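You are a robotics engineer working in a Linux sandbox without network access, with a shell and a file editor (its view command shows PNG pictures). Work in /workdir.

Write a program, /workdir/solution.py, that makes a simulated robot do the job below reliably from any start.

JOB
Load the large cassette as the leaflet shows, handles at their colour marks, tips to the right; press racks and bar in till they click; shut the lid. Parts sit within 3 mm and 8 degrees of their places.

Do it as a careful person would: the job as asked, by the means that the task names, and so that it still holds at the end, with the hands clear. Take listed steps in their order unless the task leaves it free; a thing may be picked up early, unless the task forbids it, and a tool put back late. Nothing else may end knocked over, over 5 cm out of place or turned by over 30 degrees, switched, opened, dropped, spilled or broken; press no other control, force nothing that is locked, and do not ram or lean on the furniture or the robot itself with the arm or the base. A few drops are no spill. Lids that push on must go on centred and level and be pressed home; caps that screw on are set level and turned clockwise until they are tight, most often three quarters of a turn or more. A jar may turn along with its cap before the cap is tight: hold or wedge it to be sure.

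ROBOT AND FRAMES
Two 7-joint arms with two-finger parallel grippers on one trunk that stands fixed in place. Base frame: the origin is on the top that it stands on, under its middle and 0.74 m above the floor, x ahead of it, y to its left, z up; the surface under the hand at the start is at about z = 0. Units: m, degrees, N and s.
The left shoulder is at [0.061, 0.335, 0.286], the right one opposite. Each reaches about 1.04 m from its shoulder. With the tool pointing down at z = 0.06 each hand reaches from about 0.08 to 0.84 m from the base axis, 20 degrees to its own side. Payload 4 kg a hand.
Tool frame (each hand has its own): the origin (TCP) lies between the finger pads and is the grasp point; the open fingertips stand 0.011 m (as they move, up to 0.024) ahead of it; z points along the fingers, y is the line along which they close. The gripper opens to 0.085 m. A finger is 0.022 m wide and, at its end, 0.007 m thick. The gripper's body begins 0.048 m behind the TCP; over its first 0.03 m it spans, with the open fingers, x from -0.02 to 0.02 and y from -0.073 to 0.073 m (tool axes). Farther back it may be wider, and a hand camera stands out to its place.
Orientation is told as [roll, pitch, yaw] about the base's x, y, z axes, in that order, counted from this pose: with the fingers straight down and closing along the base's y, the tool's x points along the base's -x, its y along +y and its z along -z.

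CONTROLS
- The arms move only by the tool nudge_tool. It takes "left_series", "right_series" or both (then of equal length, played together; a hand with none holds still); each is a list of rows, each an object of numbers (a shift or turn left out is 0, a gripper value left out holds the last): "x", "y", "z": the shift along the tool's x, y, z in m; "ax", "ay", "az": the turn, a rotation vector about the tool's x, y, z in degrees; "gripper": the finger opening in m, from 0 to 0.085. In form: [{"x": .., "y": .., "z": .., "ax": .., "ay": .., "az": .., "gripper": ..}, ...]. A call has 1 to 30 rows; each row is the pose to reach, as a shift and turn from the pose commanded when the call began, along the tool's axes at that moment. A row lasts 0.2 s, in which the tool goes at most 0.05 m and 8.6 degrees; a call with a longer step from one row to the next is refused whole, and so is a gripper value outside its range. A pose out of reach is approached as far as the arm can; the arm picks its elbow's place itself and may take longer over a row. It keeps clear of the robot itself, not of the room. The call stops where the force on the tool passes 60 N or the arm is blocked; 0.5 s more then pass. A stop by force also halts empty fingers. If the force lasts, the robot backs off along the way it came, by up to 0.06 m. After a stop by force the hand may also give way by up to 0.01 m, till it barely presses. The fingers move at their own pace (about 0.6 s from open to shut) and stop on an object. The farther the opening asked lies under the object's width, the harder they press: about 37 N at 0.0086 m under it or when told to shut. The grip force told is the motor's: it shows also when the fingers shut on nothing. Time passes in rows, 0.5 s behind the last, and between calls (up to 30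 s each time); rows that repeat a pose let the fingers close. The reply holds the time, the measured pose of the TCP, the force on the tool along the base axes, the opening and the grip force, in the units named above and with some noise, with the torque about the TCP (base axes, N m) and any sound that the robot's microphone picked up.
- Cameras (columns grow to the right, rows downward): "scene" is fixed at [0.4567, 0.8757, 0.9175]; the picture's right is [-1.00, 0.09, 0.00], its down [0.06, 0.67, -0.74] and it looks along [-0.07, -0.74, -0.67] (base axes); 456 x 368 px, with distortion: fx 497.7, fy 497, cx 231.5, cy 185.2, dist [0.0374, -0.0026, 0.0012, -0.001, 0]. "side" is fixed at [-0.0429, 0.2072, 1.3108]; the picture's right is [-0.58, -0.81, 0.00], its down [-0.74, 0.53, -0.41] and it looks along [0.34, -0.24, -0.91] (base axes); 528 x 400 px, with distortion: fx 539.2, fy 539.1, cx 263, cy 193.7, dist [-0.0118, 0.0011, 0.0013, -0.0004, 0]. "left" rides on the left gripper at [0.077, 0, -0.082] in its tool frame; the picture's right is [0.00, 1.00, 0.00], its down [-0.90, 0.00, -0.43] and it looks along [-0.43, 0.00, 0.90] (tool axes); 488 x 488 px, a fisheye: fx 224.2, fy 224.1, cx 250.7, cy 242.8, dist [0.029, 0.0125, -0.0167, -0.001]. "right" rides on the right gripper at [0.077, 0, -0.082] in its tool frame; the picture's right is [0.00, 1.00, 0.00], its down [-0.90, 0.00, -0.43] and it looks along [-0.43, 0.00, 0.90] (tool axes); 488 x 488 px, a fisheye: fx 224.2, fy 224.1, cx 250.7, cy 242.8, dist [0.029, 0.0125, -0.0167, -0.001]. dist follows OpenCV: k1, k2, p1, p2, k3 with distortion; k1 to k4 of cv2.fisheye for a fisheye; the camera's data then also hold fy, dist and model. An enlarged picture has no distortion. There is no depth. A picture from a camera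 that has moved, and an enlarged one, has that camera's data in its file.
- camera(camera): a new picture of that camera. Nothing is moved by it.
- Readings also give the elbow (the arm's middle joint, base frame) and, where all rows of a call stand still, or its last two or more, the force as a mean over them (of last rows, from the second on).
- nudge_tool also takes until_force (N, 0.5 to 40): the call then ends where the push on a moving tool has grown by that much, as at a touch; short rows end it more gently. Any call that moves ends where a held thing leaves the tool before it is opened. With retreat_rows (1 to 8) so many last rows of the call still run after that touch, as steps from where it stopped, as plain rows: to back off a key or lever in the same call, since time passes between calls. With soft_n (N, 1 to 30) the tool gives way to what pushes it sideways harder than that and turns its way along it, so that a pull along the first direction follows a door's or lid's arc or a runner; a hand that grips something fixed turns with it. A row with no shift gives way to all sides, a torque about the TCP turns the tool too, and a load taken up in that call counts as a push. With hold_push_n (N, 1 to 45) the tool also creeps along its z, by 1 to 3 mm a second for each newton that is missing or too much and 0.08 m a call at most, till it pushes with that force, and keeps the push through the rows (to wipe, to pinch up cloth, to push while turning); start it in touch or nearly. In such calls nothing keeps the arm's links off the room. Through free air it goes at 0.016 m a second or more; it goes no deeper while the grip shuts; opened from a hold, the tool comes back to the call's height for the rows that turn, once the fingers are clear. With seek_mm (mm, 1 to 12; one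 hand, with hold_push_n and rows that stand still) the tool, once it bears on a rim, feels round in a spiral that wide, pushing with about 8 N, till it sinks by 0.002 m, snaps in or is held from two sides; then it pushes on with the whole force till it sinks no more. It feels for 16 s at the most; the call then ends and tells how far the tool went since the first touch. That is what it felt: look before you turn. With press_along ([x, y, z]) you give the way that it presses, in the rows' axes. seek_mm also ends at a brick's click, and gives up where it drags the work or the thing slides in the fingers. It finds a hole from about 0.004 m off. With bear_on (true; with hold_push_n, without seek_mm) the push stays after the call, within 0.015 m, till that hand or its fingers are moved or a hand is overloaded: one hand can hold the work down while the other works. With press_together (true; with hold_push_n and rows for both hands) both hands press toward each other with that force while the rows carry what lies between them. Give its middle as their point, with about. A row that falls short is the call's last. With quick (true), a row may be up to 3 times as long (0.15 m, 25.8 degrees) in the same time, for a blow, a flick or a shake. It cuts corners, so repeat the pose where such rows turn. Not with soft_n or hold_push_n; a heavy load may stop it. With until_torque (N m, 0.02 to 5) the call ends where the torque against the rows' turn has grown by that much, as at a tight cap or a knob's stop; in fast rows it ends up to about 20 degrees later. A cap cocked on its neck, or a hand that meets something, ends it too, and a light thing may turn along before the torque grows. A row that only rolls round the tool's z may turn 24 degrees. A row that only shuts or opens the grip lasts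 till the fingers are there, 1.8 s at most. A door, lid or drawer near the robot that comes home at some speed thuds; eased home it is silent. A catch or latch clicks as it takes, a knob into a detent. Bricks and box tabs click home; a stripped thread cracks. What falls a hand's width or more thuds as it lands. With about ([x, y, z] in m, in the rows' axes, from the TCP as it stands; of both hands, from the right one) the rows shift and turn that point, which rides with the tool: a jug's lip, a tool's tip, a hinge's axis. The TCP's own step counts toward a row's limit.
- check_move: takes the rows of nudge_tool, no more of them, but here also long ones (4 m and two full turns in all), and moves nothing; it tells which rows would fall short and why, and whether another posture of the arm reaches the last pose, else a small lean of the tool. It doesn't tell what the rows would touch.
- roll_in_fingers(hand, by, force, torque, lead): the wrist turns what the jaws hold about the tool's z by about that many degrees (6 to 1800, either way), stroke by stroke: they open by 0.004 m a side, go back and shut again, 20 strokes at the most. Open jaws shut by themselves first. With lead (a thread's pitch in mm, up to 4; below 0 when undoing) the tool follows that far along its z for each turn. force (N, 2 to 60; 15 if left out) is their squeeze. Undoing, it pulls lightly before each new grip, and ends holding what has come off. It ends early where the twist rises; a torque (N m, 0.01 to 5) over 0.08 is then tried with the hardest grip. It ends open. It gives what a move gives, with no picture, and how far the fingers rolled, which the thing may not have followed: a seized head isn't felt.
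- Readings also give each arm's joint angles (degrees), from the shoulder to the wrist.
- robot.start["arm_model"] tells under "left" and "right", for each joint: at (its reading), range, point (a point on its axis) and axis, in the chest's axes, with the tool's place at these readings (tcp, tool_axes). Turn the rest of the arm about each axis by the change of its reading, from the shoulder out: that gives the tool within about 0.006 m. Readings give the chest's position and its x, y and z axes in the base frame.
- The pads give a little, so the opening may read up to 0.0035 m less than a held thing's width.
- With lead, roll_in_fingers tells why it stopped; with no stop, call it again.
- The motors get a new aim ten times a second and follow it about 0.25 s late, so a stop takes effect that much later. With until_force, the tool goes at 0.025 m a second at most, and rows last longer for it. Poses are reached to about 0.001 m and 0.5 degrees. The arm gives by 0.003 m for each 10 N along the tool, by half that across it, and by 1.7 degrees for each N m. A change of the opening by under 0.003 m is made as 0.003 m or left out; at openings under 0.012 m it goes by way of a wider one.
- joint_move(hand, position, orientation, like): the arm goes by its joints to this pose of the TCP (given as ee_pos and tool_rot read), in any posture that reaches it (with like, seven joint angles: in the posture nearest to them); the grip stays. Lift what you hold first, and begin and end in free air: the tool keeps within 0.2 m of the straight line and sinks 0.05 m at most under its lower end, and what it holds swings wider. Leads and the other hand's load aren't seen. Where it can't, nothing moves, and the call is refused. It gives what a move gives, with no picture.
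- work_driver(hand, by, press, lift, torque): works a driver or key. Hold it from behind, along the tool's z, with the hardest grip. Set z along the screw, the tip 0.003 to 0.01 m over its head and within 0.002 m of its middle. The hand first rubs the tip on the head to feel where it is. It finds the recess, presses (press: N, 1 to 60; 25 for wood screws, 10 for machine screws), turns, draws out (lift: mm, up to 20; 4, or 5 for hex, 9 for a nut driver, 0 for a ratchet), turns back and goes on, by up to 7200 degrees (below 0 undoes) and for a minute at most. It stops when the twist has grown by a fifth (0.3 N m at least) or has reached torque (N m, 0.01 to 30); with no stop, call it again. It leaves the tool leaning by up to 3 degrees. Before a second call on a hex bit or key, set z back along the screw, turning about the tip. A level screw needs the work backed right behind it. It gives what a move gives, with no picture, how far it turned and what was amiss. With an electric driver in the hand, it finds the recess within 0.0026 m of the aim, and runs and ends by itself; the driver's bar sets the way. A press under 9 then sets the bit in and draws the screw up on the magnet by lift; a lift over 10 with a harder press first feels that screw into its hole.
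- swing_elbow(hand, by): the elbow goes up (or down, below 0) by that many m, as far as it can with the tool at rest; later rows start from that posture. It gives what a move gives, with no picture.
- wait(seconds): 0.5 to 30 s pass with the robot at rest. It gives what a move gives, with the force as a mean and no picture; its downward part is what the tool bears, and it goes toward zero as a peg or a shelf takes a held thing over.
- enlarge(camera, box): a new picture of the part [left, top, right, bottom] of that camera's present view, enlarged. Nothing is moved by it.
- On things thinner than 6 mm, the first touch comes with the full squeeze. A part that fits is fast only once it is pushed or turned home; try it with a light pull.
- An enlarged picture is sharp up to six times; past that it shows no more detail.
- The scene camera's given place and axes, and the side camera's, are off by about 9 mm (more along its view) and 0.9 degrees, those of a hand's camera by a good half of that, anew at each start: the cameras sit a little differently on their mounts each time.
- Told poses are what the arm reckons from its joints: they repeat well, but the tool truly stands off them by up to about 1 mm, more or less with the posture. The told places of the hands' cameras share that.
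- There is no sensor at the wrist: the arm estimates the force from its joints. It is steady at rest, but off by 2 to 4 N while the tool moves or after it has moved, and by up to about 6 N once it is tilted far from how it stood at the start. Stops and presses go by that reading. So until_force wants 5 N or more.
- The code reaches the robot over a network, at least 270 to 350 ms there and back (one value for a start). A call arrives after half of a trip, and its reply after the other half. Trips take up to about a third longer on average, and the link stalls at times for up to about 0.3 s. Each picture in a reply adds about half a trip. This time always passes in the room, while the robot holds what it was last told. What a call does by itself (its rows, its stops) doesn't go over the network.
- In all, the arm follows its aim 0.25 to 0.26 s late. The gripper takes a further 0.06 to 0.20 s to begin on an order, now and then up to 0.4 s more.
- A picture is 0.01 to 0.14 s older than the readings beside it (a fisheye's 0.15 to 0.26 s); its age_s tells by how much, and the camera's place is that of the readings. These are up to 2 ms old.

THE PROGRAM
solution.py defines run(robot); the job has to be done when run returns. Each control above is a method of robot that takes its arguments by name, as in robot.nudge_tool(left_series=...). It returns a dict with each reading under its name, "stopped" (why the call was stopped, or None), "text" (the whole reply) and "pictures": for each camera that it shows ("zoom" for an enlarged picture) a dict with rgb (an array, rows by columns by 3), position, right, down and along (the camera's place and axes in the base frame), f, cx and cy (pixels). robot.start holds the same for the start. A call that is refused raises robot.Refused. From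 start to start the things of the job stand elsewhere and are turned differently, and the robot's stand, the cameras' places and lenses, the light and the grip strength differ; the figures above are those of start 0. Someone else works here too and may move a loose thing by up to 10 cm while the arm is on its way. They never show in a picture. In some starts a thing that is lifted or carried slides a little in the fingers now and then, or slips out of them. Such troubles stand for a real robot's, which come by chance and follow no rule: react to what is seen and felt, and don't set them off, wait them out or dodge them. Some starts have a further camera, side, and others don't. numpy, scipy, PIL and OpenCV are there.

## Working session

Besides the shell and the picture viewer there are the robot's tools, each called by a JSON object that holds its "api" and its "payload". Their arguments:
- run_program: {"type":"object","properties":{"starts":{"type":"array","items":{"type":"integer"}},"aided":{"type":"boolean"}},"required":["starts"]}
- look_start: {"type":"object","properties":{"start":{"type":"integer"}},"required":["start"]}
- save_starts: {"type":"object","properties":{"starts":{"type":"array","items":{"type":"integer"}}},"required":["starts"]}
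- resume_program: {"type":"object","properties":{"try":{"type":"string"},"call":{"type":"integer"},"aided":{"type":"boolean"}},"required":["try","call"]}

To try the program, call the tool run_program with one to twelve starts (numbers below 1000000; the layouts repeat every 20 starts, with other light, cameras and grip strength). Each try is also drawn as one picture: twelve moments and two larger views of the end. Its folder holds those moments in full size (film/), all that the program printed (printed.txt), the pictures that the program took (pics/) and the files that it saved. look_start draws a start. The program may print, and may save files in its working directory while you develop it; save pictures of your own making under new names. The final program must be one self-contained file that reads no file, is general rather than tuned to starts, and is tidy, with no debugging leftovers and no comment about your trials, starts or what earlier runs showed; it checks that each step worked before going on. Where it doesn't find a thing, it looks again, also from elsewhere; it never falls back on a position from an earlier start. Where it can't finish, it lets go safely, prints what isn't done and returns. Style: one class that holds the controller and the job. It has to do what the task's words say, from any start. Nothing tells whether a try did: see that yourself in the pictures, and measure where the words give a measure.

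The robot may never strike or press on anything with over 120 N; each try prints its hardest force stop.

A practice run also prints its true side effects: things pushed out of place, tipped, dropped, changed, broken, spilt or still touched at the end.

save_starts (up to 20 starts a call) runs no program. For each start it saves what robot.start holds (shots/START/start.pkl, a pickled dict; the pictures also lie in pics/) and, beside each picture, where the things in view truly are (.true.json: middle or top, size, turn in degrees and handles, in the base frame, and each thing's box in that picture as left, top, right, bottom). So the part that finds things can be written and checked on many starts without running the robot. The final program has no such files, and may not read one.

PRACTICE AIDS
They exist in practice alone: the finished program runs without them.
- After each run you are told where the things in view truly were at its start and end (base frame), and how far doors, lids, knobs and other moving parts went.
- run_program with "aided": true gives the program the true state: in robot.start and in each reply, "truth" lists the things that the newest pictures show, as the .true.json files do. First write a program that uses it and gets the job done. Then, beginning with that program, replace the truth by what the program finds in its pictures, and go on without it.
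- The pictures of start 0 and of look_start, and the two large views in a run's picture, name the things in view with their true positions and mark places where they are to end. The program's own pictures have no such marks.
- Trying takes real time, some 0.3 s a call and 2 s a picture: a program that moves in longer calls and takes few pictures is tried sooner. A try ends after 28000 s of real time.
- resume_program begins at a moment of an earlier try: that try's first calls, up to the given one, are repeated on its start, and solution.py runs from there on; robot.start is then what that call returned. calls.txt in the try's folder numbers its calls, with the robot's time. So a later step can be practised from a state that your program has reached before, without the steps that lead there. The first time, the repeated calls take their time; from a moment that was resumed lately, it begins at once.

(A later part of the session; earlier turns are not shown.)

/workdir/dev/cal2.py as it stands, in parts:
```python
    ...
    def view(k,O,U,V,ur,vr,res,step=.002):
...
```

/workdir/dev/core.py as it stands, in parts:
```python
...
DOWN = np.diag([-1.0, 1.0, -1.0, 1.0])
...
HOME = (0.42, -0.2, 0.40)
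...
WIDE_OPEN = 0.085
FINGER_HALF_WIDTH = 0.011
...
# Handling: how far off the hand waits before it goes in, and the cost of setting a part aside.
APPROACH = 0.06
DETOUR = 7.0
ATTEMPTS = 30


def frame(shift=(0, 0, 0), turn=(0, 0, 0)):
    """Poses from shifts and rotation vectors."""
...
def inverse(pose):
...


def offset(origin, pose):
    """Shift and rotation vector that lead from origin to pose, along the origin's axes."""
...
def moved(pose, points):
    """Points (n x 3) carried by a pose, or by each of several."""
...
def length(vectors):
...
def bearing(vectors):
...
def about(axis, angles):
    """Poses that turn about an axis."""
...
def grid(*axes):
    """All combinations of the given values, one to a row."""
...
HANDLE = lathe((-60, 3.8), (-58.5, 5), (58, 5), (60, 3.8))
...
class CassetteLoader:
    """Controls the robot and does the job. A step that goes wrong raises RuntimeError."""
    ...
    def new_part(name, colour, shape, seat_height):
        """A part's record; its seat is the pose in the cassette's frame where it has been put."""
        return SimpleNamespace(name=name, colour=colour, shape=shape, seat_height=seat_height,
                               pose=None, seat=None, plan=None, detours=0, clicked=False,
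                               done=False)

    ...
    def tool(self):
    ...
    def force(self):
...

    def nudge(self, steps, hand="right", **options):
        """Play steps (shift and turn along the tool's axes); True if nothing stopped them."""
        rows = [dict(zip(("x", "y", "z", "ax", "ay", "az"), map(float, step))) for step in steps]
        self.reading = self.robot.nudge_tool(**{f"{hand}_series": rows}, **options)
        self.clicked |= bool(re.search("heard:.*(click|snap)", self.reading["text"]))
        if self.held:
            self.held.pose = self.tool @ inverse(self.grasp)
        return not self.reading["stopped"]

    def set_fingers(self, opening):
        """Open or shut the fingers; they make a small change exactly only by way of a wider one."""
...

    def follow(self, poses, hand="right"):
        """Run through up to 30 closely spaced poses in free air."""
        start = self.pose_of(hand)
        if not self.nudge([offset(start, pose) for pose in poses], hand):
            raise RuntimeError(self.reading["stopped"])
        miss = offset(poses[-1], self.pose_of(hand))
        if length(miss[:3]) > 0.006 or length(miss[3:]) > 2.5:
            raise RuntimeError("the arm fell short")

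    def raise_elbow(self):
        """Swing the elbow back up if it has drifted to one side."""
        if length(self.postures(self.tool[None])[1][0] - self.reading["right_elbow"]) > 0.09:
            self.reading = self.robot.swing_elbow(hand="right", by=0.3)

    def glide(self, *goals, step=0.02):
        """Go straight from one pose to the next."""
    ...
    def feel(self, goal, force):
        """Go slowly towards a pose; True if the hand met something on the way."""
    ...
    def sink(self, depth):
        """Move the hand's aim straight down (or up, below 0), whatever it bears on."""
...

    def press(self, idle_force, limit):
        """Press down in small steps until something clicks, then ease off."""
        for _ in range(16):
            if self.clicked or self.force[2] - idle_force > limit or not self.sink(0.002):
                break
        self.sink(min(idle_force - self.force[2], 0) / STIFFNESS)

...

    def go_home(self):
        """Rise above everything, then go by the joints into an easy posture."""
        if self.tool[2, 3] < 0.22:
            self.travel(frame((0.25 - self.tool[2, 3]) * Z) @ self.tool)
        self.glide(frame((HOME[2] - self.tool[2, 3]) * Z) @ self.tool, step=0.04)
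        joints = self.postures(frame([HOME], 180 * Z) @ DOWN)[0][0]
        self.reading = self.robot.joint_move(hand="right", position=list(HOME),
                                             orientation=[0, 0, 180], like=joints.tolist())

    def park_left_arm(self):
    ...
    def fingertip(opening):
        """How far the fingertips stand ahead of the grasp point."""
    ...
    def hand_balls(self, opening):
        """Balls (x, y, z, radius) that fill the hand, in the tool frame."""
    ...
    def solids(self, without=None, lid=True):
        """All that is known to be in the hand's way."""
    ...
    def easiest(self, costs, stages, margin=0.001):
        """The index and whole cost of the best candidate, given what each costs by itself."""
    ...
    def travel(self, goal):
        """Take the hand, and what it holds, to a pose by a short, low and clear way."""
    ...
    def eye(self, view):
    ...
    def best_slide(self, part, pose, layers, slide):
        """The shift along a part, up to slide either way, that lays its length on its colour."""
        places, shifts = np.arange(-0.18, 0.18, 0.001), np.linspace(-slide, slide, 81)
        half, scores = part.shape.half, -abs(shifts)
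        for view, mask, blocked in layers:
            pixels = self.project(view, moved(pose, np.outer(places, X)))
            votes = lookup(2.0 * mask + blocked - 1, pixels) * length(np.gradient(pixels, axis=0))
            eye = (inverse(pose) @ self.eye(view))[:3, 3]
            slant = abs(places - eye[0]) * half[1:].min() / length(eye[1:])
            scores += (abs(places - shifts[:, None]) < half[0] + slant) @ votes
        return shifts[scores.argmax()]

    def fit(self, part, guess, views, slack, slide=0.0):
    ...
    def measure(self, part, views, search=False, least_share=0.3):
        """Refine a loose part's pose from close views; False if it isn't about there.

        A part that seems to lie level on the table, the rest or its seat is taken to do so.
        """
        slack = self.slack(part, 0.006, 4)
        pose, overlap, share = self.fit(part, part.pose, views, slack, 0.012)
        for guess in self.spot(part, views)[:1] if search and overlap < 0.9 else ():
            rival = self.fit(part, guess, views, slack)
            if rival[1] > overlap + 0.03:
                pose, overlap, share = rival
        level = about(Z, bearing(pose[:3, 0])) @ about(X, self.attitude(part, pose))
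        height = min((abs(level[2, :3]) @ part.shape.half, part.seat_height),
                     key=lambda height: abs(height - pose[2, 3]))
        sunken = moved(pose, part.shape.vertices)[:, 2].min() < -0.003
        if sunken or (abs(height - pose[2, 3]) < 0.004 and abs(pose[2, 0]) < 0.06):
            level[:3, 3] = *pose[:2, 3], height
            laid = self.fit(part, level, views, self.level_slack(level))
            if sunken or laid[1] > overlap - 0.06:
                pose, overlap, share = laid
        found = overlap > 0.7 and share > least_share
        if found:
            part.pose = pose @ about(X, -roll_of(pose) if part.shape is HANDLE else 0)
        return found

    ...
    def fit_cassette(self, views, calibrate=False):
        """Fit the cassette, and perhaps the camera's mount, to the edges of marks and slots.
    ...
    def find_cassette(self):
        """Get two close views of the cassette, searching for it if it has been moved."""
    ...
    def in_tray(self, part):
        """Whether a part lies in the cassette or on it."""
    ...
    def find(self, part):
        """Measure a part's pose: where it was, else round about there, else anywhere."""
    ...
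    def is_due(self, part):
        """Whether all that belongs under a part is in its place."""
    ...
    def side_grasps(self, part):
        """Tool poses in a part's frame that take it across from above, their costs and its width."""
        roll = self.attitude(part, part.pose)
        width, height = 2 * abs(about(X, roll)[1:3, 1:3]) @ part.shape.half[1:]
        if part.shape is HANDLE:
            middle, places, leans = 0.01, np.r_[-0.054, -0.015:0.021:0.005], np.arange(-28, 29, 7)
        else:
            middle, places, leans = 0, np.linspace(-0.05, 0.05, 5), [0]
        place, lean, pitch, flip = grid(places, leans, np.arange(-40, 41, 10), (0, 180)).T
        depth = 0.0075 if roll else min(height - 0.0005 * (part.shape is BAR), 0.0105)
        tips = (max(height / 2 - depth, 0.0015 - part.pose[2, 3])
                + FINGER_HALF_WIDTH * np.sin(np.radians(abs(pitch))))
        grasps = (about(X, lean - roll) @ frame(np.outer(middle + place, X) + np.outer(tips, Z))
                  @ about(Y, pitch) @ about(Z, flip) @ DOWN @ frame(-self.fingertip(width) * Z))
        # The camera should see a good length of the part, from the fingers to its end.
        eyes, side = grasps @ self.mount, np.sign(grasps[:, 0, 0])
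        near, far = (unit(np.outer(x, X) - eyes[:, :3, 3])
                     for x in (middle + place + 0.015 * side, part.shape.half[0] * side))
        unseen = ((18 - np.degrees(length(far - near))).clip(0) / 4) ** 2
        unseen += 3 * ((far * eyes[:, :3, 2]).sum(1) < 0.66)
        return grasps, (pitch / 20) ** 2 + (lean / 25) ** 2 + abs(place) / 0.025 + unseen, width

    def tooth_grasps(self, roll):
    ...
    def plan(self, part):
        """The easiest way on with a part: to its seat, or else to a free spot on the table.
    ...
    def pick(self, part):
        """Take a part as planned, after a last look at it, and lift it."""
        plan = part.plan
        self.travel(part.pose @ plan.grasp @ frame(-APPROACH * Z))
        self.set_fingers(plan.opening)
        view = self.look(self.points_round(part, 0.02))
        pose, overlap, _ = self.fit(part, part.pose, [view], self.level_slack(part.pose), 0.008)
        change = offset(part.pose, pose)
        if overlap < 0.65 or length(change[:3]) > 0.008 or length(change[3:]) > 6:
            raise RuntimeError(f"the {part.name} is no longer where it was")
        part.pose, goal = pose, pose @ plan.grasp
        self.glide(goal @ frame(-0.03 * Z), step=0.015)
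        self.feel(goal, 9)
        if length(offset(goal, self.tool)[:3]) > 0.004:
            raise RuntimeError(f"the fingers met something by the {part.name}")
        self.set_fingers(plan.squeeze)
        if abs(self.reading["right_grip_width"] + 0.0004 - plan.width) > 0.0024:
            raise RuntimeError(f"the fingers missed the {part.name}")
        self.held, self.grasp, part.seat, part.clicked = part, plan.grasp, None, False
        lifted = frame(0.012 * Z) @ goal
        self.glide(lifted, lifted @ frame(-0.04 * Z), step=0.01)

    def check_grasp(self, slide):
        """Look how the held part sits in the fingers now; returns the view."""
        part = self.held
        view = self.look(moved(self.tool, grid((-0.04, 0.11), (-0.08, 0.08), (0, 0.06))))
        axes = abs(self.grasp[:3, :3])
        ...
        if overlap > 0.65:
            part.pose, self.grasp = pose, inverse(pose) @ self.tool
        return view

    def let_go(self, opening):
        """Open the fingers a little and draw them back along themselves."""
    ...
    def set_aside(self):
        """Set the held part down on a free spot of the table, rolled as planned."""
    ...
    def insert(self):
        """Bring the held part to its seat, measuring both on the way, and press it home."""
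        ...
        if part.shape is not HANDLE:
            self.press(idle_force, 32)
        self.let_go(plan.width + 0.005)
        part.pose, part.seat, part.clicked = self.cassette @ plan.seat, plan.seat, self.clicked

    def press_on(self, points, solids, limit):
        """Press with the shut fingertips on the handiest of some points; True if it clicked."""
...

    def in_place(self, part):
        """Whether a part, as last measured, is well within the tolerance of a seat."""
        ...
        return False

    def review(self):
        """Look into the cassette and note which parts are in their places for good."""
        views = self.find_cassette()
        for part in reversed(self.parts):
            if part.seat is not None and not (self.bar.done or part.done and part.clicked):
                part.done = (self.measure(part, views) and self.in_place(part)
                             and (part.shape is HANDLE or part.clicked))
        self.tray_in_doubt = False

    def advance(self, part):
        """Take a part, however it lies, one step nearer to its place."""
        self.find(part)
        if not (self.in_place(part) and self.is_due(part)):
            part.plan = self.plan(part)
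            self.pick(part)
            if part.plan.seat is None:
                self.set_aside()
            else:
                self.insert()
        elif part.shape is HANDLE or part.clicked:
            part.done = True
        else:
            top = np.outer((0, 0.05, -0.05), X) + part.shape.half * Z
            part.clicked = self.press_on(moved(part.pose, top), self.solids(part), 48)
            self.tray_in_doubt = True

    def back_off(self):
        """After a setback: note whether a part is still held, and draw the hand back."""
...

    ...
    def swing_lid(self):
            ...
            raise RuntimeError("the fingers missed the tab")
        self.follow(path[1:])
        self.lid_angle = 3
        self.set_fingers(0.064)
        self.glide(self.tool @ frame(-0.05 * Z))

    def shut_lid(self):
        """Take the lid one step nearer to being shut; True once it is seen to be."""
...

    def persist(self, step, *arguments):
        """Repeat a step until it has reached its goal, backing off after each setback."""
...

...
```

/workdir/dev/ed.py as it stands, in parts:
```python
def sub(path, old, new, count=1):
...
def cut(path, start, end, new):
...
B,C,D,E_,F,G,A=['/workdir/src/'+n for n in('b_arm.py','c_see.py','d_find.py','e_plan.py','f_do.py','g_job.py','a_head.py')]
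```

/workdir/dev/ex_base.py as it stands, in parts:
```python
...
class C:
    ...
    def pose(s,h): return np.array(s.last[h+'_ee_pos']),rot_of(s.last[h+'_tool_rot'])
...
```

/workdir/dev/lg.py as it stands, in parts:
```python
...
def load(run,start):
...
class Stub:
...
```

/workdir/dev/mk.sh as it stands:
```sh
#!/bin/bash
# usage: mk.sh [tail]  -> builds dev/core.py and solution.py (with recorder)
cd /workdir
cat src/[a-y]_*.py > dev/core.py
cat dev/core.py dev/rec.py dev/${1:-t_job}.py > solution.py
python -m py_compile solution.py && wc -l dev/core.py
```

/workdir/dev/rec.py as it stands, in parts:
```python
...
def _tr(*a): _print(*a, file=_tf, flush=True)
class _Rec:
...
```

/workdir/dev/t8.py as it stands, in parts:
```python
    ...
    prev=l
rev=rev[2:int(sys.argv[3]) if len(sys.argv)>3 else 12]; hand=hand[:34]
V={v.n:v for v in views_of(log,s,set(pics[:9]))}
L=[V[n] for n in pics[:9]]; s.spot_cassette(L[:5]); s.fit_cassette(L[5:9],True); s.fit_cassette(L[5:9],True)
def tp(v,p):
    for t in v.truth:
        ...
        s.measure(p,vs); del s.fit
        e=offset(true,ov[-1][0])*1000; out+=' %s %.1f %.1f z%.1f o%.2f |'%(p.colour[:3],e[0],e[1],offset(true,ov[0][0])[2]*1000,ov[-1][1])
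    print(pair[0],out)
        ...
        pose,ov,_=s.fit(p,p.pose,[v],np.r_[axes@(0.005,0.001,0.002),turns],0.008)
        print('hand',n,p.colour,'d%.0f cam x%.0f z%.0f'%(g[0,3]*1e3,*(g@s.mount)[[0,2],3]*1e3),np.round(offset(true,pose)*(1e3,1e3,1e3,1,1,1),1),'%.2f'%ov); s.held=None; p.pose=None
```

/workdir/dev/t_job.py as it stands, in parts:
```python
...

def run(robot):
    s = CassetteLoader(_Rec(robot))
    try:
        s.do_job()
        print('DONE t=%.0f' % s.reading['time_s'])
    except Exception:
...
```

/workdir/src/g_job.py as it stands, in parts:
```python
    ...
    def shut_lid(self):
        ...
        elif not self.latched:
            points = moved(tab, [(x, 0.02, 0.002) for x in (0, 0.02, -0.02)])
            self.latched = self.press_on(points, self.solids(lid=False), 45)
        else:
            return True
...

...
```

View /workdir/v/a.png

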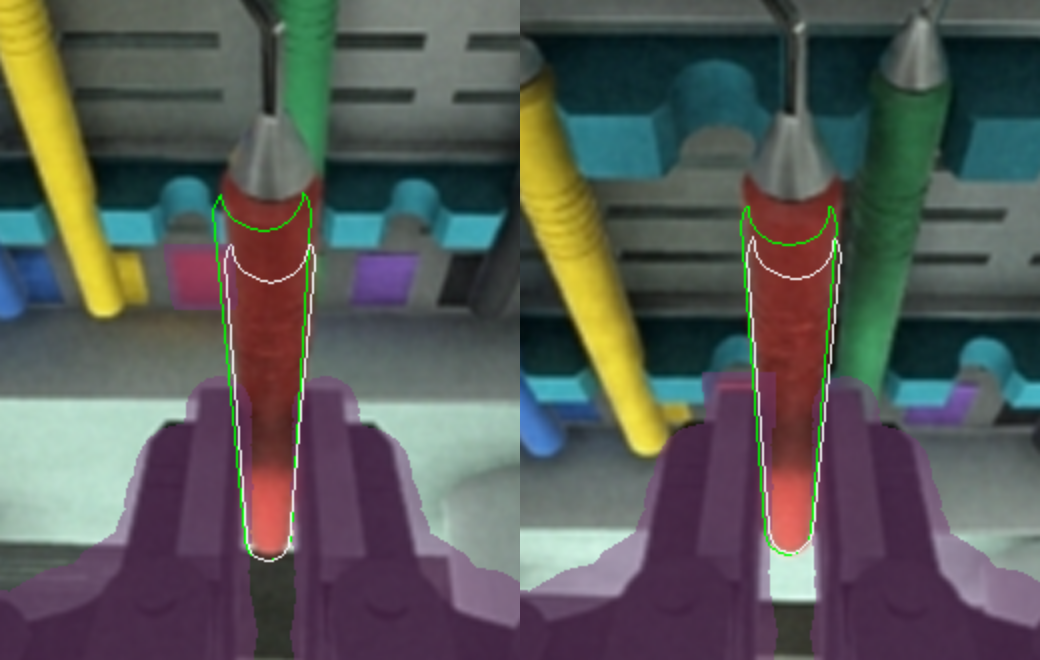

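```bash
cd /workdir/dev; cat ed.py | head -20; python3 - <<'E'
from ed import *
sub(C,'''            slant = abs(places - eye[0]) * half[1:].min() / length(eye[1:])
''','''            slant = abs(places - eye[0]) * half[1:].min() / length(eye[1:])
            if part.shape is HANDLE:
                slant[(places > 0) & (places < eye[0])] *= -1  # The steel collar hides that end.
''')
E
./mk.sh >/dev/null; python3 t10.py 013 0 red 381 383; python3 t8.py 013 0 9 | cut -c1-200
```

```text
def sub(path, old, new, count=1):
    s=open(path).read()
    assert s.count(old)>=1, (path, old)
    if count==1: assert s.count(old)==1, (path, old, s.count(old))
    open(path,'w').write(s.replace(old,new))
def cut(path, start, end, new):
    s=open(path).read(); assert s.count(start)==1,(path,start,s.count(start)); a=s.index(start); b=s.index(end,a) if end else len(s)
    open(path,'w').write(s[:a]+new+s[b:])
B,C,D,E_,F,G,A=['/workdir/src/'+n for n in('b_arm.py','c_see.py','d_find.py','e_plan.py','f_do.py','g_job.py','a_head.py')]
381 [ 3.1 -0.5 -0.1 -0.   0.7 -0.4] 0.941942113375578
383 [ 5.9 -0.6  0.4 -0.   0.5  0.1] 0.948109208071901
106 
158 
184  bla 0.7 0.4 z3.9 o0.82 |
231  bla 0.5 4.0 z4.3 o0.81 | blu 3.1 0.2 z1.9 o0.93 |
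261  bla 0.9 2.7 z3.3 o0.80 | yel 1.2 0.5 z0.8 o0.91 | blu 2.9 0.3 z1.9 o0.92 |
313  bla 1.8 1.0 z2.8 o0.82 | red 2.1 0.9 z0.5 o0.92 | yel 1.4 0.5 z-0.1 o0.90 | blu 3.5 0.3 z1.0 o0.95 |
341  bla 0.9 -1.5 z-4.2 o0.84 | gre 2.6 -0.8 z-2.9 o0.90 | red 2.8 -0.1 z-3.1 o0.91 | yel 2.2 -0.4 z-2.8 o0.90 | blu 2.9 -0.8 z-1.7 o0.93 |
hand 174 black d-1 cam x43 z110 [ 3.   0.2  0.4  0.   0.7 -1.3] 0.85
hand 176 black d-0 cam x41 z111 [ 3.9  1.2  1.8 -0.   3.2 -2.4] 0.84
hand 199 blue d10 cam x-66 z102 [-0.8  0.4 -0.1  0.  -1.7 -0.4] 0.93
hand 202 blue d9 cam x-65 z105 [-1.7 -0.7  0.3  0.  -1.1 -0.6] 0.95
hand 222 blue d-36 cam x53 z88 [ 4.6 -0.   0.7 -0.   0.4 -0.5] 0.96
hand 224 blue d-37 cam x52 z88 [ 4.  -0.8  0.8  0.   0.9 -0. ] 0.96
hand 252 yellow d14 cam x-46 z117 [-0.8 -0.4  1.3  0.  -1.2 -0.5] 0.96
hand 254 yellow d15 cam x-45 z116 [-0.6 -0.2  1.4  0.  -0.9 -0.1] 0.96
hand 278 red d5 cam x-84 z88 [-1.   0.7 -0.2  0.  -2.  -0.2] 0.92
hand 282 red d6 cam x-81 z92 [-0.4 -0.5 -0.5  0.  -0.4 -0.7] 0.94
hand 304 red d12 cam x101 z92 [ 4.2 -0.  -0.5  0.  -0.8 -0.5] 0.94
hand 306 red d11 cam x100 z93 [ 2.9 -0.5  0.   0.  -0.3 -0.1] 0.96
hand 331 green d10 cam x-67 z89 [ 0.1 -0.7  0.6 -0.  -0.  -1.1] 0.93
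hand 333 green d9 cam x-67 z90 [-0.3 -0.2 -0.6 -0.  -1.8 -1.2] 0.90
hand 356 red d7 cam x114 z56 [ 4.  -0.1 -0.1  0.   0.9 -0.4] 0.93
hand 358 red d6 cam x114 z54 [ 3.7 -0.5 -0.3  0.   0.4 -0.3] 0.95
hand 381 red d10 cam x117 z56 [ 3.6 -0.6  0.2 -0.   0.6 -0.4] 0.94
hand 383 red d12 cam x120 z53 [ 5.7 -0.6  0.3 -0.   0.5  0.1] 0.95
hand 407 red d8 cam x115 z55 [ 3.3 -0.1  0.  -0.   1.  -0.7] 0.94
hand 409 red d9 cam x116 z55 [ 5.  -0.3 -0.1 -0.  -0.2 -0. ] 0.95
hand 432 red d10 cam x117 z56 [ 3.7 -0.2 -0.2 -0.   1.1 -0.4] 0.94
hand 434 red d10 cam x117 z56 [ 4.1 -0.7 -0.1 -0.  -0.1 -0.2] 0.94
hand 458 red d10 cam x118 z57 [ 3.3  0.1  0.2 -0.   1.6 -0.2] 0.94
hand 460 red d10 cam x118 z56 [ 4.  -0.2 -0.1  0.   0.5 -0.4] 0.94
hand 484 red d11 cam x118 z55 [ 3.5  0.2  0.1  0.   1.4 -0.5] 0.92
```

```bash
cd /workdir/dev; python3 - <<'E'
from ed import *
sub(C,"abs(height - pose[2, 3]) < 0.004 and","abs(height - pose[2, 3]) < 0.006 and")
s=open('t8.py').read()
s=s.replace("def tp(v,p):","""def tc(v):
    t=[t for t in v.truth if t['name']=='large steel cassette']
    if not t: return s.cassette
    return frame((*t[0]['centre'][:2],0),bearing(s.cassette[:3,0])*Z)
def rel(v,pose): return tc(v)@inverse(s.cassette)@pose
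def tp(v,p):""")
s=s.replace("e=offset(true,ov[-1][0])*1000","e=offset(true,rel(vs[0],ov[-1][0]))*1000")
s=s.replace("        print('hand',n,","        if not s.in_tray(p): s.held=None; p.pose=None; continue\n        s.fit_cassette([v]); pose=rel(v,pose)\n        print('hand',n,")
s=s.replace("hand=hand[:34]","hand=hand[:int(sys.argv[4]) if len(sys.argv)>4 else 34]")
s=s.replace("np.round(offset(true,pose)*(1e3,1e3,1e3,1,1,1),1)","np.round(offset(true,pose)*(1e3,1e3,1e3,1,1,1),1)[[0,1,2,4]]")
open('t8.py','w').write(s)
E
./mk.sh >/dev/null; (python3 t8.py 013 0 9 28 > /tmp/a.txt &  python3 t8.py 013 1 11 28 > /tmp/b.txt; wait); cat /tmp/a.txt /tmp/b.txt | cut -c1-170
```

```text
106 
158 
184  bla -0.4 0.3 z3.9 o0.82 |
231  bla -0.7 2.6 z4.3 o0.79 | blu 2.1 0.0 z1.9 o0.93 |
261  bla -0.1 2.5 z3.8 o0.80 | yel 0.2 0.3 z0.8 o0.91 | blu 2.0 0.1 z1.9 o0.93 |
313  bla 0.6 0.8 z2.8 o0.82 | red 0.8 0.7 z0.5 o0.92 | yel 0.2 0.3 z-0.1 o0.90 | blu 2.3 0.1 z1.0 o0.95 |
341  bla 0.6 0.8 z-4.2 o0.82 | gre 1.8 0.2 z-2.9 o0.90 | red 2.1 0.9 z-3.1 o0.91 | yel 1.5 0.6 z-2.8 o0.90 | blu 2.1 0.2 z-1.7 o0.93 |
hand 174 black d-1 cam x43 z110 [ 0.3 -0.5  0.4  0.7] 0.85
hand 176 black d-0 cam x41 z111 [1.  0.8 1.8 3.2] 0.84
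hand 222 blue d-36 cam x53 z88 [2.9 0.1 0.7 0.5] 0.96
hand 224 blue d-37 cam x52 z88 [ 1.8 -0.5  0.8  0.9] 0.96
hand 252 yellow d14 cam x-46 z117 [-0.6  0.1  1.3 -1.2] 0.96
hand 254 yellow d15 cam x-45 z116 [-0.1  0.7  1.4 -0.8] 0.95
hand 304 red d12 cam x101 z92 [ 1.7  0.2 -0.5 -0.8] 0.94
hand 306 red d11 cam x100 z93 [ 0.6 -0.2  0.  -0.3] 0.96
hand 331 green d10 cam x-67 z89 [ 0.3  0.   0.6 -0. ] 0.93
hand 333 green d9 cam x-67 z90 [ 0.3  0.9 -0.6 -1.8] 0.90
hand 356 red d7 cam x114 z56 [ 1.2  0.2 -0.1  0.9] 0.93
hand 358 red d6 cam x114 z54 [ 9.1 -1.4 -0.3  0.5] 0.95
hand 381 red d10 cam x117 z56 [ 0.5 -0.2  0.1  0.7] 0.92
hand 383 red d12 cam x120 z53 [ 6.8 -1.1  0.3  0.5] 0.95
hand 407 red d8 cam x115 z55 [ 0.6 -0.4 -0.1  1.1] 0.93
169  bla 0.0 0.8 z2.7 o0.77 |
194  bla -0.1 0.2 z2.5 o0.82 | blu 1.1 -0.6 z0.9 o0.94 |
219  bla 0.3 0.8 z1.7 o0.80 | yel 0.4 -0.4 z0.4 o0.92 | blu 0.8 -0.5 z1.5 o0.93 |
244  bla 0.3 0.6 z1.8 o0.82 | red 0.8 -0.4 z-0.4 o0.94 | yel 0.2 -0.5 z0.1 o0.92 | blu 0.8 -0.6 z1.0 o0.94 |
268  bla 0.1 1.0 z2.9 o0.80 | gre 1.3 -0.1 z1.1 o0.93 | red 0.5 -0.6 z1.0 o0.93 | yel 0.5 -0.5 z1.2 o0.92 | blu 0.9 -0.6 z1.8 o0.92 |
293  bla -0.6 0.8 z3.9 o0.80 | pur 1.4 -0.6 z3.0 o0.89 | gre 1.5 -0.2 z1.6 o0.91 | red 0.7 -0.7 z1.4 o0.91 | yel 0.7 -0.6 z1.6 o0.91 | blu 1.0 -0.7 z2.3 o0.92 |
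328  bla 2.1 -1.0 z2.6 o0.65 | pur 1.4 -0.5 z2.0 o0.76 | gre 1.1 0.0 z1.7 o0.77 | red 0.4 0.5 z1.1 o0.80 | yel 0.2 -0.4 z0.6 o0.81 | blu 1.0 0.5 z1.0 o0.81 |
349  bla 1.8 -1.2 z4.2 o0.65 | pur 1.3 -0.7 z3.4 o0.74 | gre 1.5 -0.2 z3.4 o0.75 | red 0.7 0.2 z2.8 o0.78 | yel 0.9 -0.6 z2.6 o0.78 | blu 1.4 0.5 z3.0 o0.78 |
353  bla 1.2 -1.0 z2.7 o0.67 | pur 1.1 -0.5 z0.1 o0.76 | gre 1.5 -0.0 z0.2 o0.78 | red 0.6 0.6 z0.2 o0.81 | yel 0.4 -0.4 z0.4 o0.82 | blu 1.4 0.6 z0.9 o0.81 |
hand 160 black d-3 cam x-103 z64 [-1.2  1.3  1.5  1.9] 0.94
hand 162 black d-3 cam x-104 z64 [-0.1 -0.2  0.1 -1. ] 0.88
hand 185 blue d5 cam x-84 z74 [-0.9 -0.5  1.2 -0.2] 0.97
hand 187 blue d5 cam x-84 z73 [-0.6 -0.3  0.7 -0.7] 0.97
hand 210 yellow d12 cam x-64 z101 [ 0.   0.2  0.9 -1. ] 0.97
hand 212 yellow d11 cam x-64 z102 [-0.2 -0.4  0.7 -0.3] 0.98
hand 235 red d15 cam x-45 z116 [ 0.2  0.2  0.3 -0.5] 0.96
hand 237 red d14 cam x-46 z116 [-0.6 -0.3  1.1 -0.8] 0.96
hand 259 green d6 cam x-83 z89 [ 1.1 -0.1 -0.6 -0.7] 0.95
hand 261 green d6 cam x-83 z89 [-0.4  0.3  1.   0.7] 0.95
hand 284 purple d2 cam x-97 z76 [ 1.2  0.1 -1.1 -0.5] 0.93
hand 286 purple d2 cam x-97 z75 [ 0.5  0.6  0.2 -0.5] 0.94
```

```bash
cd /workdir/dev; python3 - <<'E'
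from lg import *
log=load('013',0); s=CassetteLoader(Stub(log[0][2]))
D=[]
for n,(name,kw,rep) in enumerate(log):
    if isinstance(rep,str): continue
    if 'right_ee_pos' in rep: s.reading=rep
    if name=='enlarge':
        p=rep['pictures']['zoom']
        d=(np.array(p['position'])-(s.tool@s.mount)[:3,3])*1000
        D.append(d)
        if n in(356,358,381,383,407,409): print(n,d.round(2),p.get('age_s'))
D=np.array(D); print(len(D),D.mean(0),D.std(0),abs(D).max(0))
E
```

```text
356 [ 0.24 -0.08 -0.55] 0.222
358 [ 0.28 -0.59  0.14] 0.225
381 [ 0.5  -0.45 -0.57] 0.233
383 [-0.1  -0.71  0.05] 0.235
407 [ 0.61 -0.11 -0.09] 0.241
409 [ 0.01 -0.49 -0.33] 0.214
178 [ 0.2422 -0.1371 -0.2483] [0.3803 0.4014 0.3043] [1.1375 1.3986 1.394 ]
```

```bash
cd /workdir/dev; python3 - <<'E'
from ed import *
# parts: no separate "clicked"; remember tried grasps and presses
sub(B,'''                               pose=None, seat=None, plan=None, detours=0, clicked=False,
                               done=False)''','''                               pose=None, seat=None, plan=None, tried_grasps=[], detours=0,
                               presses=0, done=False)''')
sub(B,'''    def press(self, idle_force, limit):
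        """Press down in small steps until something clicks, then ease off."""
        for _ in range(16):
            if self.clicked or self.force[2] - idle_force > limit or not self.sink(0.002):
                break
''','''    def press(self, idle_force):
        """Press down in small steps until something clicks, then ease off."""
        for _ in range(18):
            if self.clicked or self.force[2] - idle_force > FULL_PRESS or not self.sink(0.002):
                break
''')
sub(A,'''APPROACH = 0.06
DETOUR = 7.0
ATTEMPTS = 30
''','''APPROACH = 0.06
DETOUR = 7.0
FULL_PRESS = 47.0
ATTEMPTS = 30
''')
sub(E_,'''        return grasps, (pitch / 20) ** 2 + (lean / 25) ** 2 + abs(place) / 0.025 + unseen, width
''','''        repeats = sum(length(grasps[:, :3, 0] - tried[:3, 0]) < 0.3 for tried in part.tried_grasps)
        off_centre = abs(place) / (0.025 if part.shape is HANDLE else 0.015)
        costs = (pitch / 20) ** 2 + (lean / 25) ** 2 + off_centre + unseen + 2 * repeats
        return grasps, costs, width
''')
sub(F,"self.held, self.grasp, part.seat, part.clicked = part, plan.grasp, None, False","self.held, self.grasp, part.seat, part.presses = part, plan.grasp, None, 0")
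sub(F,"part.pose, self.grasp = pose, inverse(pose) @ self.tool","part.pose, self.grasp = pose, inverse(pose) @ view.told @ inverse(self.mount)")
sub(F,'''            self.press(idle_force, 32)
        self.let_go(plan.width + 0.005)
        part.pose, part.seat, part.clicked = self.cassette @ plan.seat, plan.seat, self.clicked
''','''            self.press(idle_force)
            part.done = self.clicked
        part.pose, part.seat = self.cassette @ plan.seat, plan.seat
        self.let_go(plan.width + 0.005)
''')
cut(F,"    def press_on(","    def in_place(",'''    def press_on(self, spots, solids):
        """Press with the shut fingertips on the handiest of some spots; True if it clicked.

        A spot is a level frame. The hand leans only about its y axis, so as not to tip a rack.
        """
        spot, lean, yaw = grid(range(len(spots)), np.arange(-40, 41, 10), (0, 90, 180, 270)).T
        turns = about(Y, lean) @ about(Z, yaw) @ DOWN
        edges = np.sign(turns[:, 2, :2].round(3)) * (FINGER_HALF_WIDTH - 0.001, 0.006)
        poses = (spots[spot.astype(int)] @ turns
                 @ frame(np.c_[edges, np.full(len(edges), -self.fingertip(0))]))
        above = frame(0.003 * Z) @ poses
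        best, _ = self.easiest((lean / 15) ** 2, [(above, self.hand_balls(0), solids)])
        self.set_fingers(0)
        self.travel(frame(0.03 * Z) @ poses[best])
        idle_force, self.clicked = self.force[2], False
        self.feel(frame(-0.004 * Z) @ poses[best], 6)
        self.press(idle_force)
        self.glide(frame(0.04 * Z) @ self.tool)
        return self.clicked

''')
cut(F,"    def review(","    def back_off(",'''    def review(self):
        """Look into the cassette and note which of the instruments in it are in their places."""
        views = self.find_cassette()
        for part in self.instruments:
            if part.seat is not None and not self.bar.done:
                part.done = self.measure(part, views) and self.in_place(part)
        self.tray_in_doubt = False

    def advance(self, part):
        """Take a part, however it lies, one step nearer to its place."""
        self.find(part)
        if not (self.in_place(part) and self.is_due(part)) or part.presses > 1:
            part.plan = self.plan(part)
            part.tried_grasps.append(part.plan.grasp)
            self.pick(part)
            if part.plan.seat is None:
                self.set_aside()
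            else:
                self.insert()
        elif part.shape is HANDLE:
            part.done = True
        else:
            part.presses += 1
            self.tray_in_doubt = True
            part.done = self.press_on(part.pose @ frame([part.shape.half * Z]), self.solids(part))

''')
sub(G,'''            points = moved(tab, [(x, 0.02, 0.002) for x in (0, 0.02, -0.02)])
            self.latched = self.press_on(points, self.solids(lid=False), 45)
''','''            spot = frame(moved(tab, [(0, 0.02, 0.002)]), self.cassette[:3, 2] * 0)
            spots = spot @ about(Z, np.arange(0, 180, 15))
            self.latched = self.press_on(spots, self.solids(lid=False))
''')
sub(G,"frame(moved(tab, [(0, 0.02, 0.002)]), self.cassette[:3, 2] * 0)\n            spots = spot @ about(Z, np.arange(0, 180, 15))","frame(moved(tab, [(0, 0.02, 0.002)]), np.outer(np.arange(0, 180, 15), Z))")
sub(G,"            spot = frame(moved(tab","            spots = frame(moved(tab")
E
grep -n "clicked" ../src/*.py | grep -v "self.clicked"; sed -n '/def shut_lid/,/the job/p' ../src/g_job.py
```

```text
../src/f_do.py:100:        """Press with the shut fingertips on the handiest of some spots; True if it clicked.
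    def shut_lid(self):
        """Take the lid one step nearer to being shut; True once it is seen to be."""
        if self.lid_angle > 60:
            self.find_cassette()
        tab = self.find_lid()
        if self.lid_angle > 12:
            self.swing_lid()
        elif not self.latched:
            spots = frame(moved(tab, [(0, 0.02, 0.002)]), np.outer(np.arange(0, 180, 15), Z))
            self.latched = self.press_on(spots, self.solids(lid=False))
        else:
            return True
        return False

    # ------------------------------------------------------------------ the job
```

```bash
cd /workdir/dev; python3 - <<'E'
from ed import *
cut(B,"    def nudge(","    def follow(",'''    def note(self, reading):
        """Keep the robot's newest reading, any click in it, and where the held part now is."""
        self.reading = reading
        self.clicked |= bool(re.search("heard:.*(click|snap)", reading["text"]))
        if self.held:
            self.held.pose = self.tool @ inverse(self.grasp)

    def nudge(self, steps, hand="right", **options):
        """Play steps (shift and turn along the tool's axes); True if nothing stopped them."""
        rows = [dict(zip(("x", "y", "z", "ax", "ay", "az"), map(float, step))) for step in steps]
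        self.note(self.robot.nudge_tool(**{f"{hand}_series": rows}, **options))
        return not self.reading["stopped"]

    def set_fingers(self, opening):
        """Open or shut the fingers; a small change is exact only by way of a wider opening."""
        widths = [opening]
        if 0 < abs(opening - self.opening) < 0.0035:
            widths.insert(0, min(opening + 0.007, WIDE_OPEN))
        self.opening = opening
        self.note(self.robot.nudge_tool(right_series=[{"gripper": float(w)} for w in widths]))

''')
sub(B,'self.reading = self.robot.swing_elbow(hand="right", by=0.3)','self.note(self.robot.swing_elbow(hand="right", by=0.3))')
sub(B,'''        self.reading = self.robot.joint_move(hand="right", position=list(HOME),
                                             orientation=[0, 0, 180], like=joints.tolist())
''','''        self.note(self.robot.joint_move(hand="right", position=list(HOME),
                                        orientation=[0, 0, 180], like=joints.tolist()))
''')
sub(B,'''    def go_home(self):
        """Rise above everything, then go by the joints into an easy posture."""
        if self.tool[2, 3] < 0.22:
            self.travel(frame((0.25 - self.tool[2, 3]) * Z) @ self.tool)
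''','''    def rise(self):
        """Take the hand well above the work."""
        if self.tool[2, 3] < 0.22:
            self.travel(frame((0.25 - self.tool[2, 3]) * Z) @ self.tool)

    def go_home(self):
        """Rise above everything, then go by the joints into an easy posture."""
        self.rise()
''')
sub(G,'''        self.follow(path[1:])
        self.lid_angle = 3
        self.set_fingers(0.064)
        self.glide(self.tool @ frame(-0.05 * Z))
''','''        self.follow(path[1:])
        self.lid_angle, self.clicked = 3, False
        self.set_fingers(0.064)
        self.glide(self.tool @ frame(-0.05 * Z))
        self.latched = self.clicked
''')
cut(G,"    def persist(",None,'''    def attempt(self, step, *arguments):
        """Take a step and return its result; if it goes wrong, back off."""
        try:
            return step(*arguments)
        except Exception as setback:
            print(f"Setback: {setback}")
            self.back_off()
            return False

    def persist(self, step, *arguments):
        """Repeat a step until it has reached its goal; False if it never does."""
        return any(self.attempt(step, *arguments) for _ in range(ATTEMPTS))

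    def drop_off(self):
        """Lower the held part onto whatever is beneath it, and let go of it."""
        any(self.feel(frame(-0.08 * Z) @ self.tool, 7) for _ in range(6))
        self.let_go(self.held.plan.opening)

    def withdraw(self):
        """Leave the hand empty and clear of the work."""
        for step in (self.set_aside, self.drop_off):
            if self.held:
                self.attempt(step)
        self.attempt(self.rise)

    def do_job(self):
        """Load the cassette and shut it, or else tell what is left undone."""
        done = (self.persist(self.get_ready)
                and all(self.persist(self.load, count + 1) for count in range(len(self.parts)))
                and self.persist(self.shut_lid))
        self.withdraw()
        if done:
            print("The cassette is loaded and shut.")
        else:
            undone = [f"the {part.name} is not in place" for part in self.parts if not part.done]
            print("Not done:", "; ".join(undone + ["the lid is not latched"]) + ".")
''')
s=open('t_job.py').read()
a=s.index("def run(robot):")
s=s[:a]+'''_back=CassetteLoader.back_off
def _back_off(self):
    t=_tb.format_exc()
    if 'RuntimeError' not in t: _tr(t); print(t[-400:])
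    _back(self)
CassetteLoader.back_off=_back_off


def run(robot):
    s = CassetteLoader(_Rec(robot))
    s.do_job()
    print('t=%.0f picks=%s' % (s.reading['time_s'], ''.join(str(min(len(p.tried_grasps), 9)) for p in s.parts)))
'''
open('t_job.py','w').write(s)
open('t_final.py','w').write('''

def run(robot):
    CassetteLoader(robot).do_job()
''')
E
cat mk.sh; ./mk.sh t_job.py; python3 t6.py 0 8 2>&1 | tail -25 | cut -c1-150
```

```text
#!/bin/bash
# usage: mk.sh [tail]  -> builds dev/core.py and solution.py (with recorder)
cd /workdir
cat src/[a-y]_*.py > dev/core.py
cat dev/core.py dev/rec.py dev/${1:-t_job}.py > solution.py
python -m py_compile solution.py && wc -l dev/core.py
1524 dev/core.py
start 0 rest True map 0.1s
   fir 0.0 [0.41 -0.36 lean 10 tw 85] d-0 r0 ASIDE r18 [0.58 -0.15 lean 62 tw 113]0.1s
   bla 4.4 [0.34 0.07 lean 24 tw -124] d-3 r-14[0.31 -0.23 lean 34 tw -51]0.2s
   blu 11.8 [0.37 0.06 lean 0 tw 62] d10 r0 ASIDE r0 [0.54 -0.13 lean 0 tw -83]0.7s
   blu 4.9 [0.56 -0.17 lean 10 tw 97] d-40 r14[0.27 -0.12 lean 17 tw -23]0.3s
   red 7.0 [0.27 0.04 lean 7 tw 57] d0 r7[0.31 -0.16 lean 0 tw 149]0.2s
   pur 7.4 [0.30 0.05 lean 0 tw 56] d0 r0[0.31 -0.21 lean 0 tw 158]0.3s
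start 8 rest True map 0.1s
   sec 0.0 [0.38 -0.10 lean 10 tw -64] d-0 r0 ASIDE r18 [0.48 -0.12 lean 62 tw 122]0.1s
   sec 3.1 [0.47 -0.11 lean 10 tw 1] d4 r0[0.15 -0.12 lean 10 tw -156]0.0s
   bla 5.5 [0.23 0.10 lean 17 tw 31] d1 r-14[0.18 -0.17 lean 30 tw 108]0.3s
   blu 15.4 [0.25 0.10 lean 10 tw 25] d6 r0 ASIDE r0 [0.41 0.04 lean 10 tw -133]0.9s
   blu 6.2 [0.41 -0.00 lean 20 tw 38] d-36 r14[0.13 -0.07 lean 24 tw -40]0.3s
   red 8.0 [0.16 0.10 lean 10 tw 15] d6 r0 ASIDE r0 [0.41 0.03 lean 10 tw 40]0.7s
   gre 3.7 [0.29 0.10 lean 17 tw -139] d9 r14[0.18 -0.13 lean 10 tw -43]0.3s
   pur 8.7 [0.19 0.10 lean 10 tw 18] d6 r0 ASIDE r0 [0.41 0.04 lean 10 tw -133]0.7s
   hol 5.1 [0.26 -0.33 lean 20 tw -11] d17 r0[0.19 -0.14 lean 20 tw 28]0.0scat: dev/t_job.py.py: No such file or directory
```

```bash
cd /workdir/dev; python3 - <<'E'
from ed import *
sub(G,'''        any(self.feel(frame(-0.08 * Z) @ self.tool, 7) for _ in range(6))
''','''        for _ in range(6):
            if self.feel(frame(-0.08 * Z) @ self.tool, 7):
                break
''')
E
./mk.sh
```

```text
1526 dev/core.py
```

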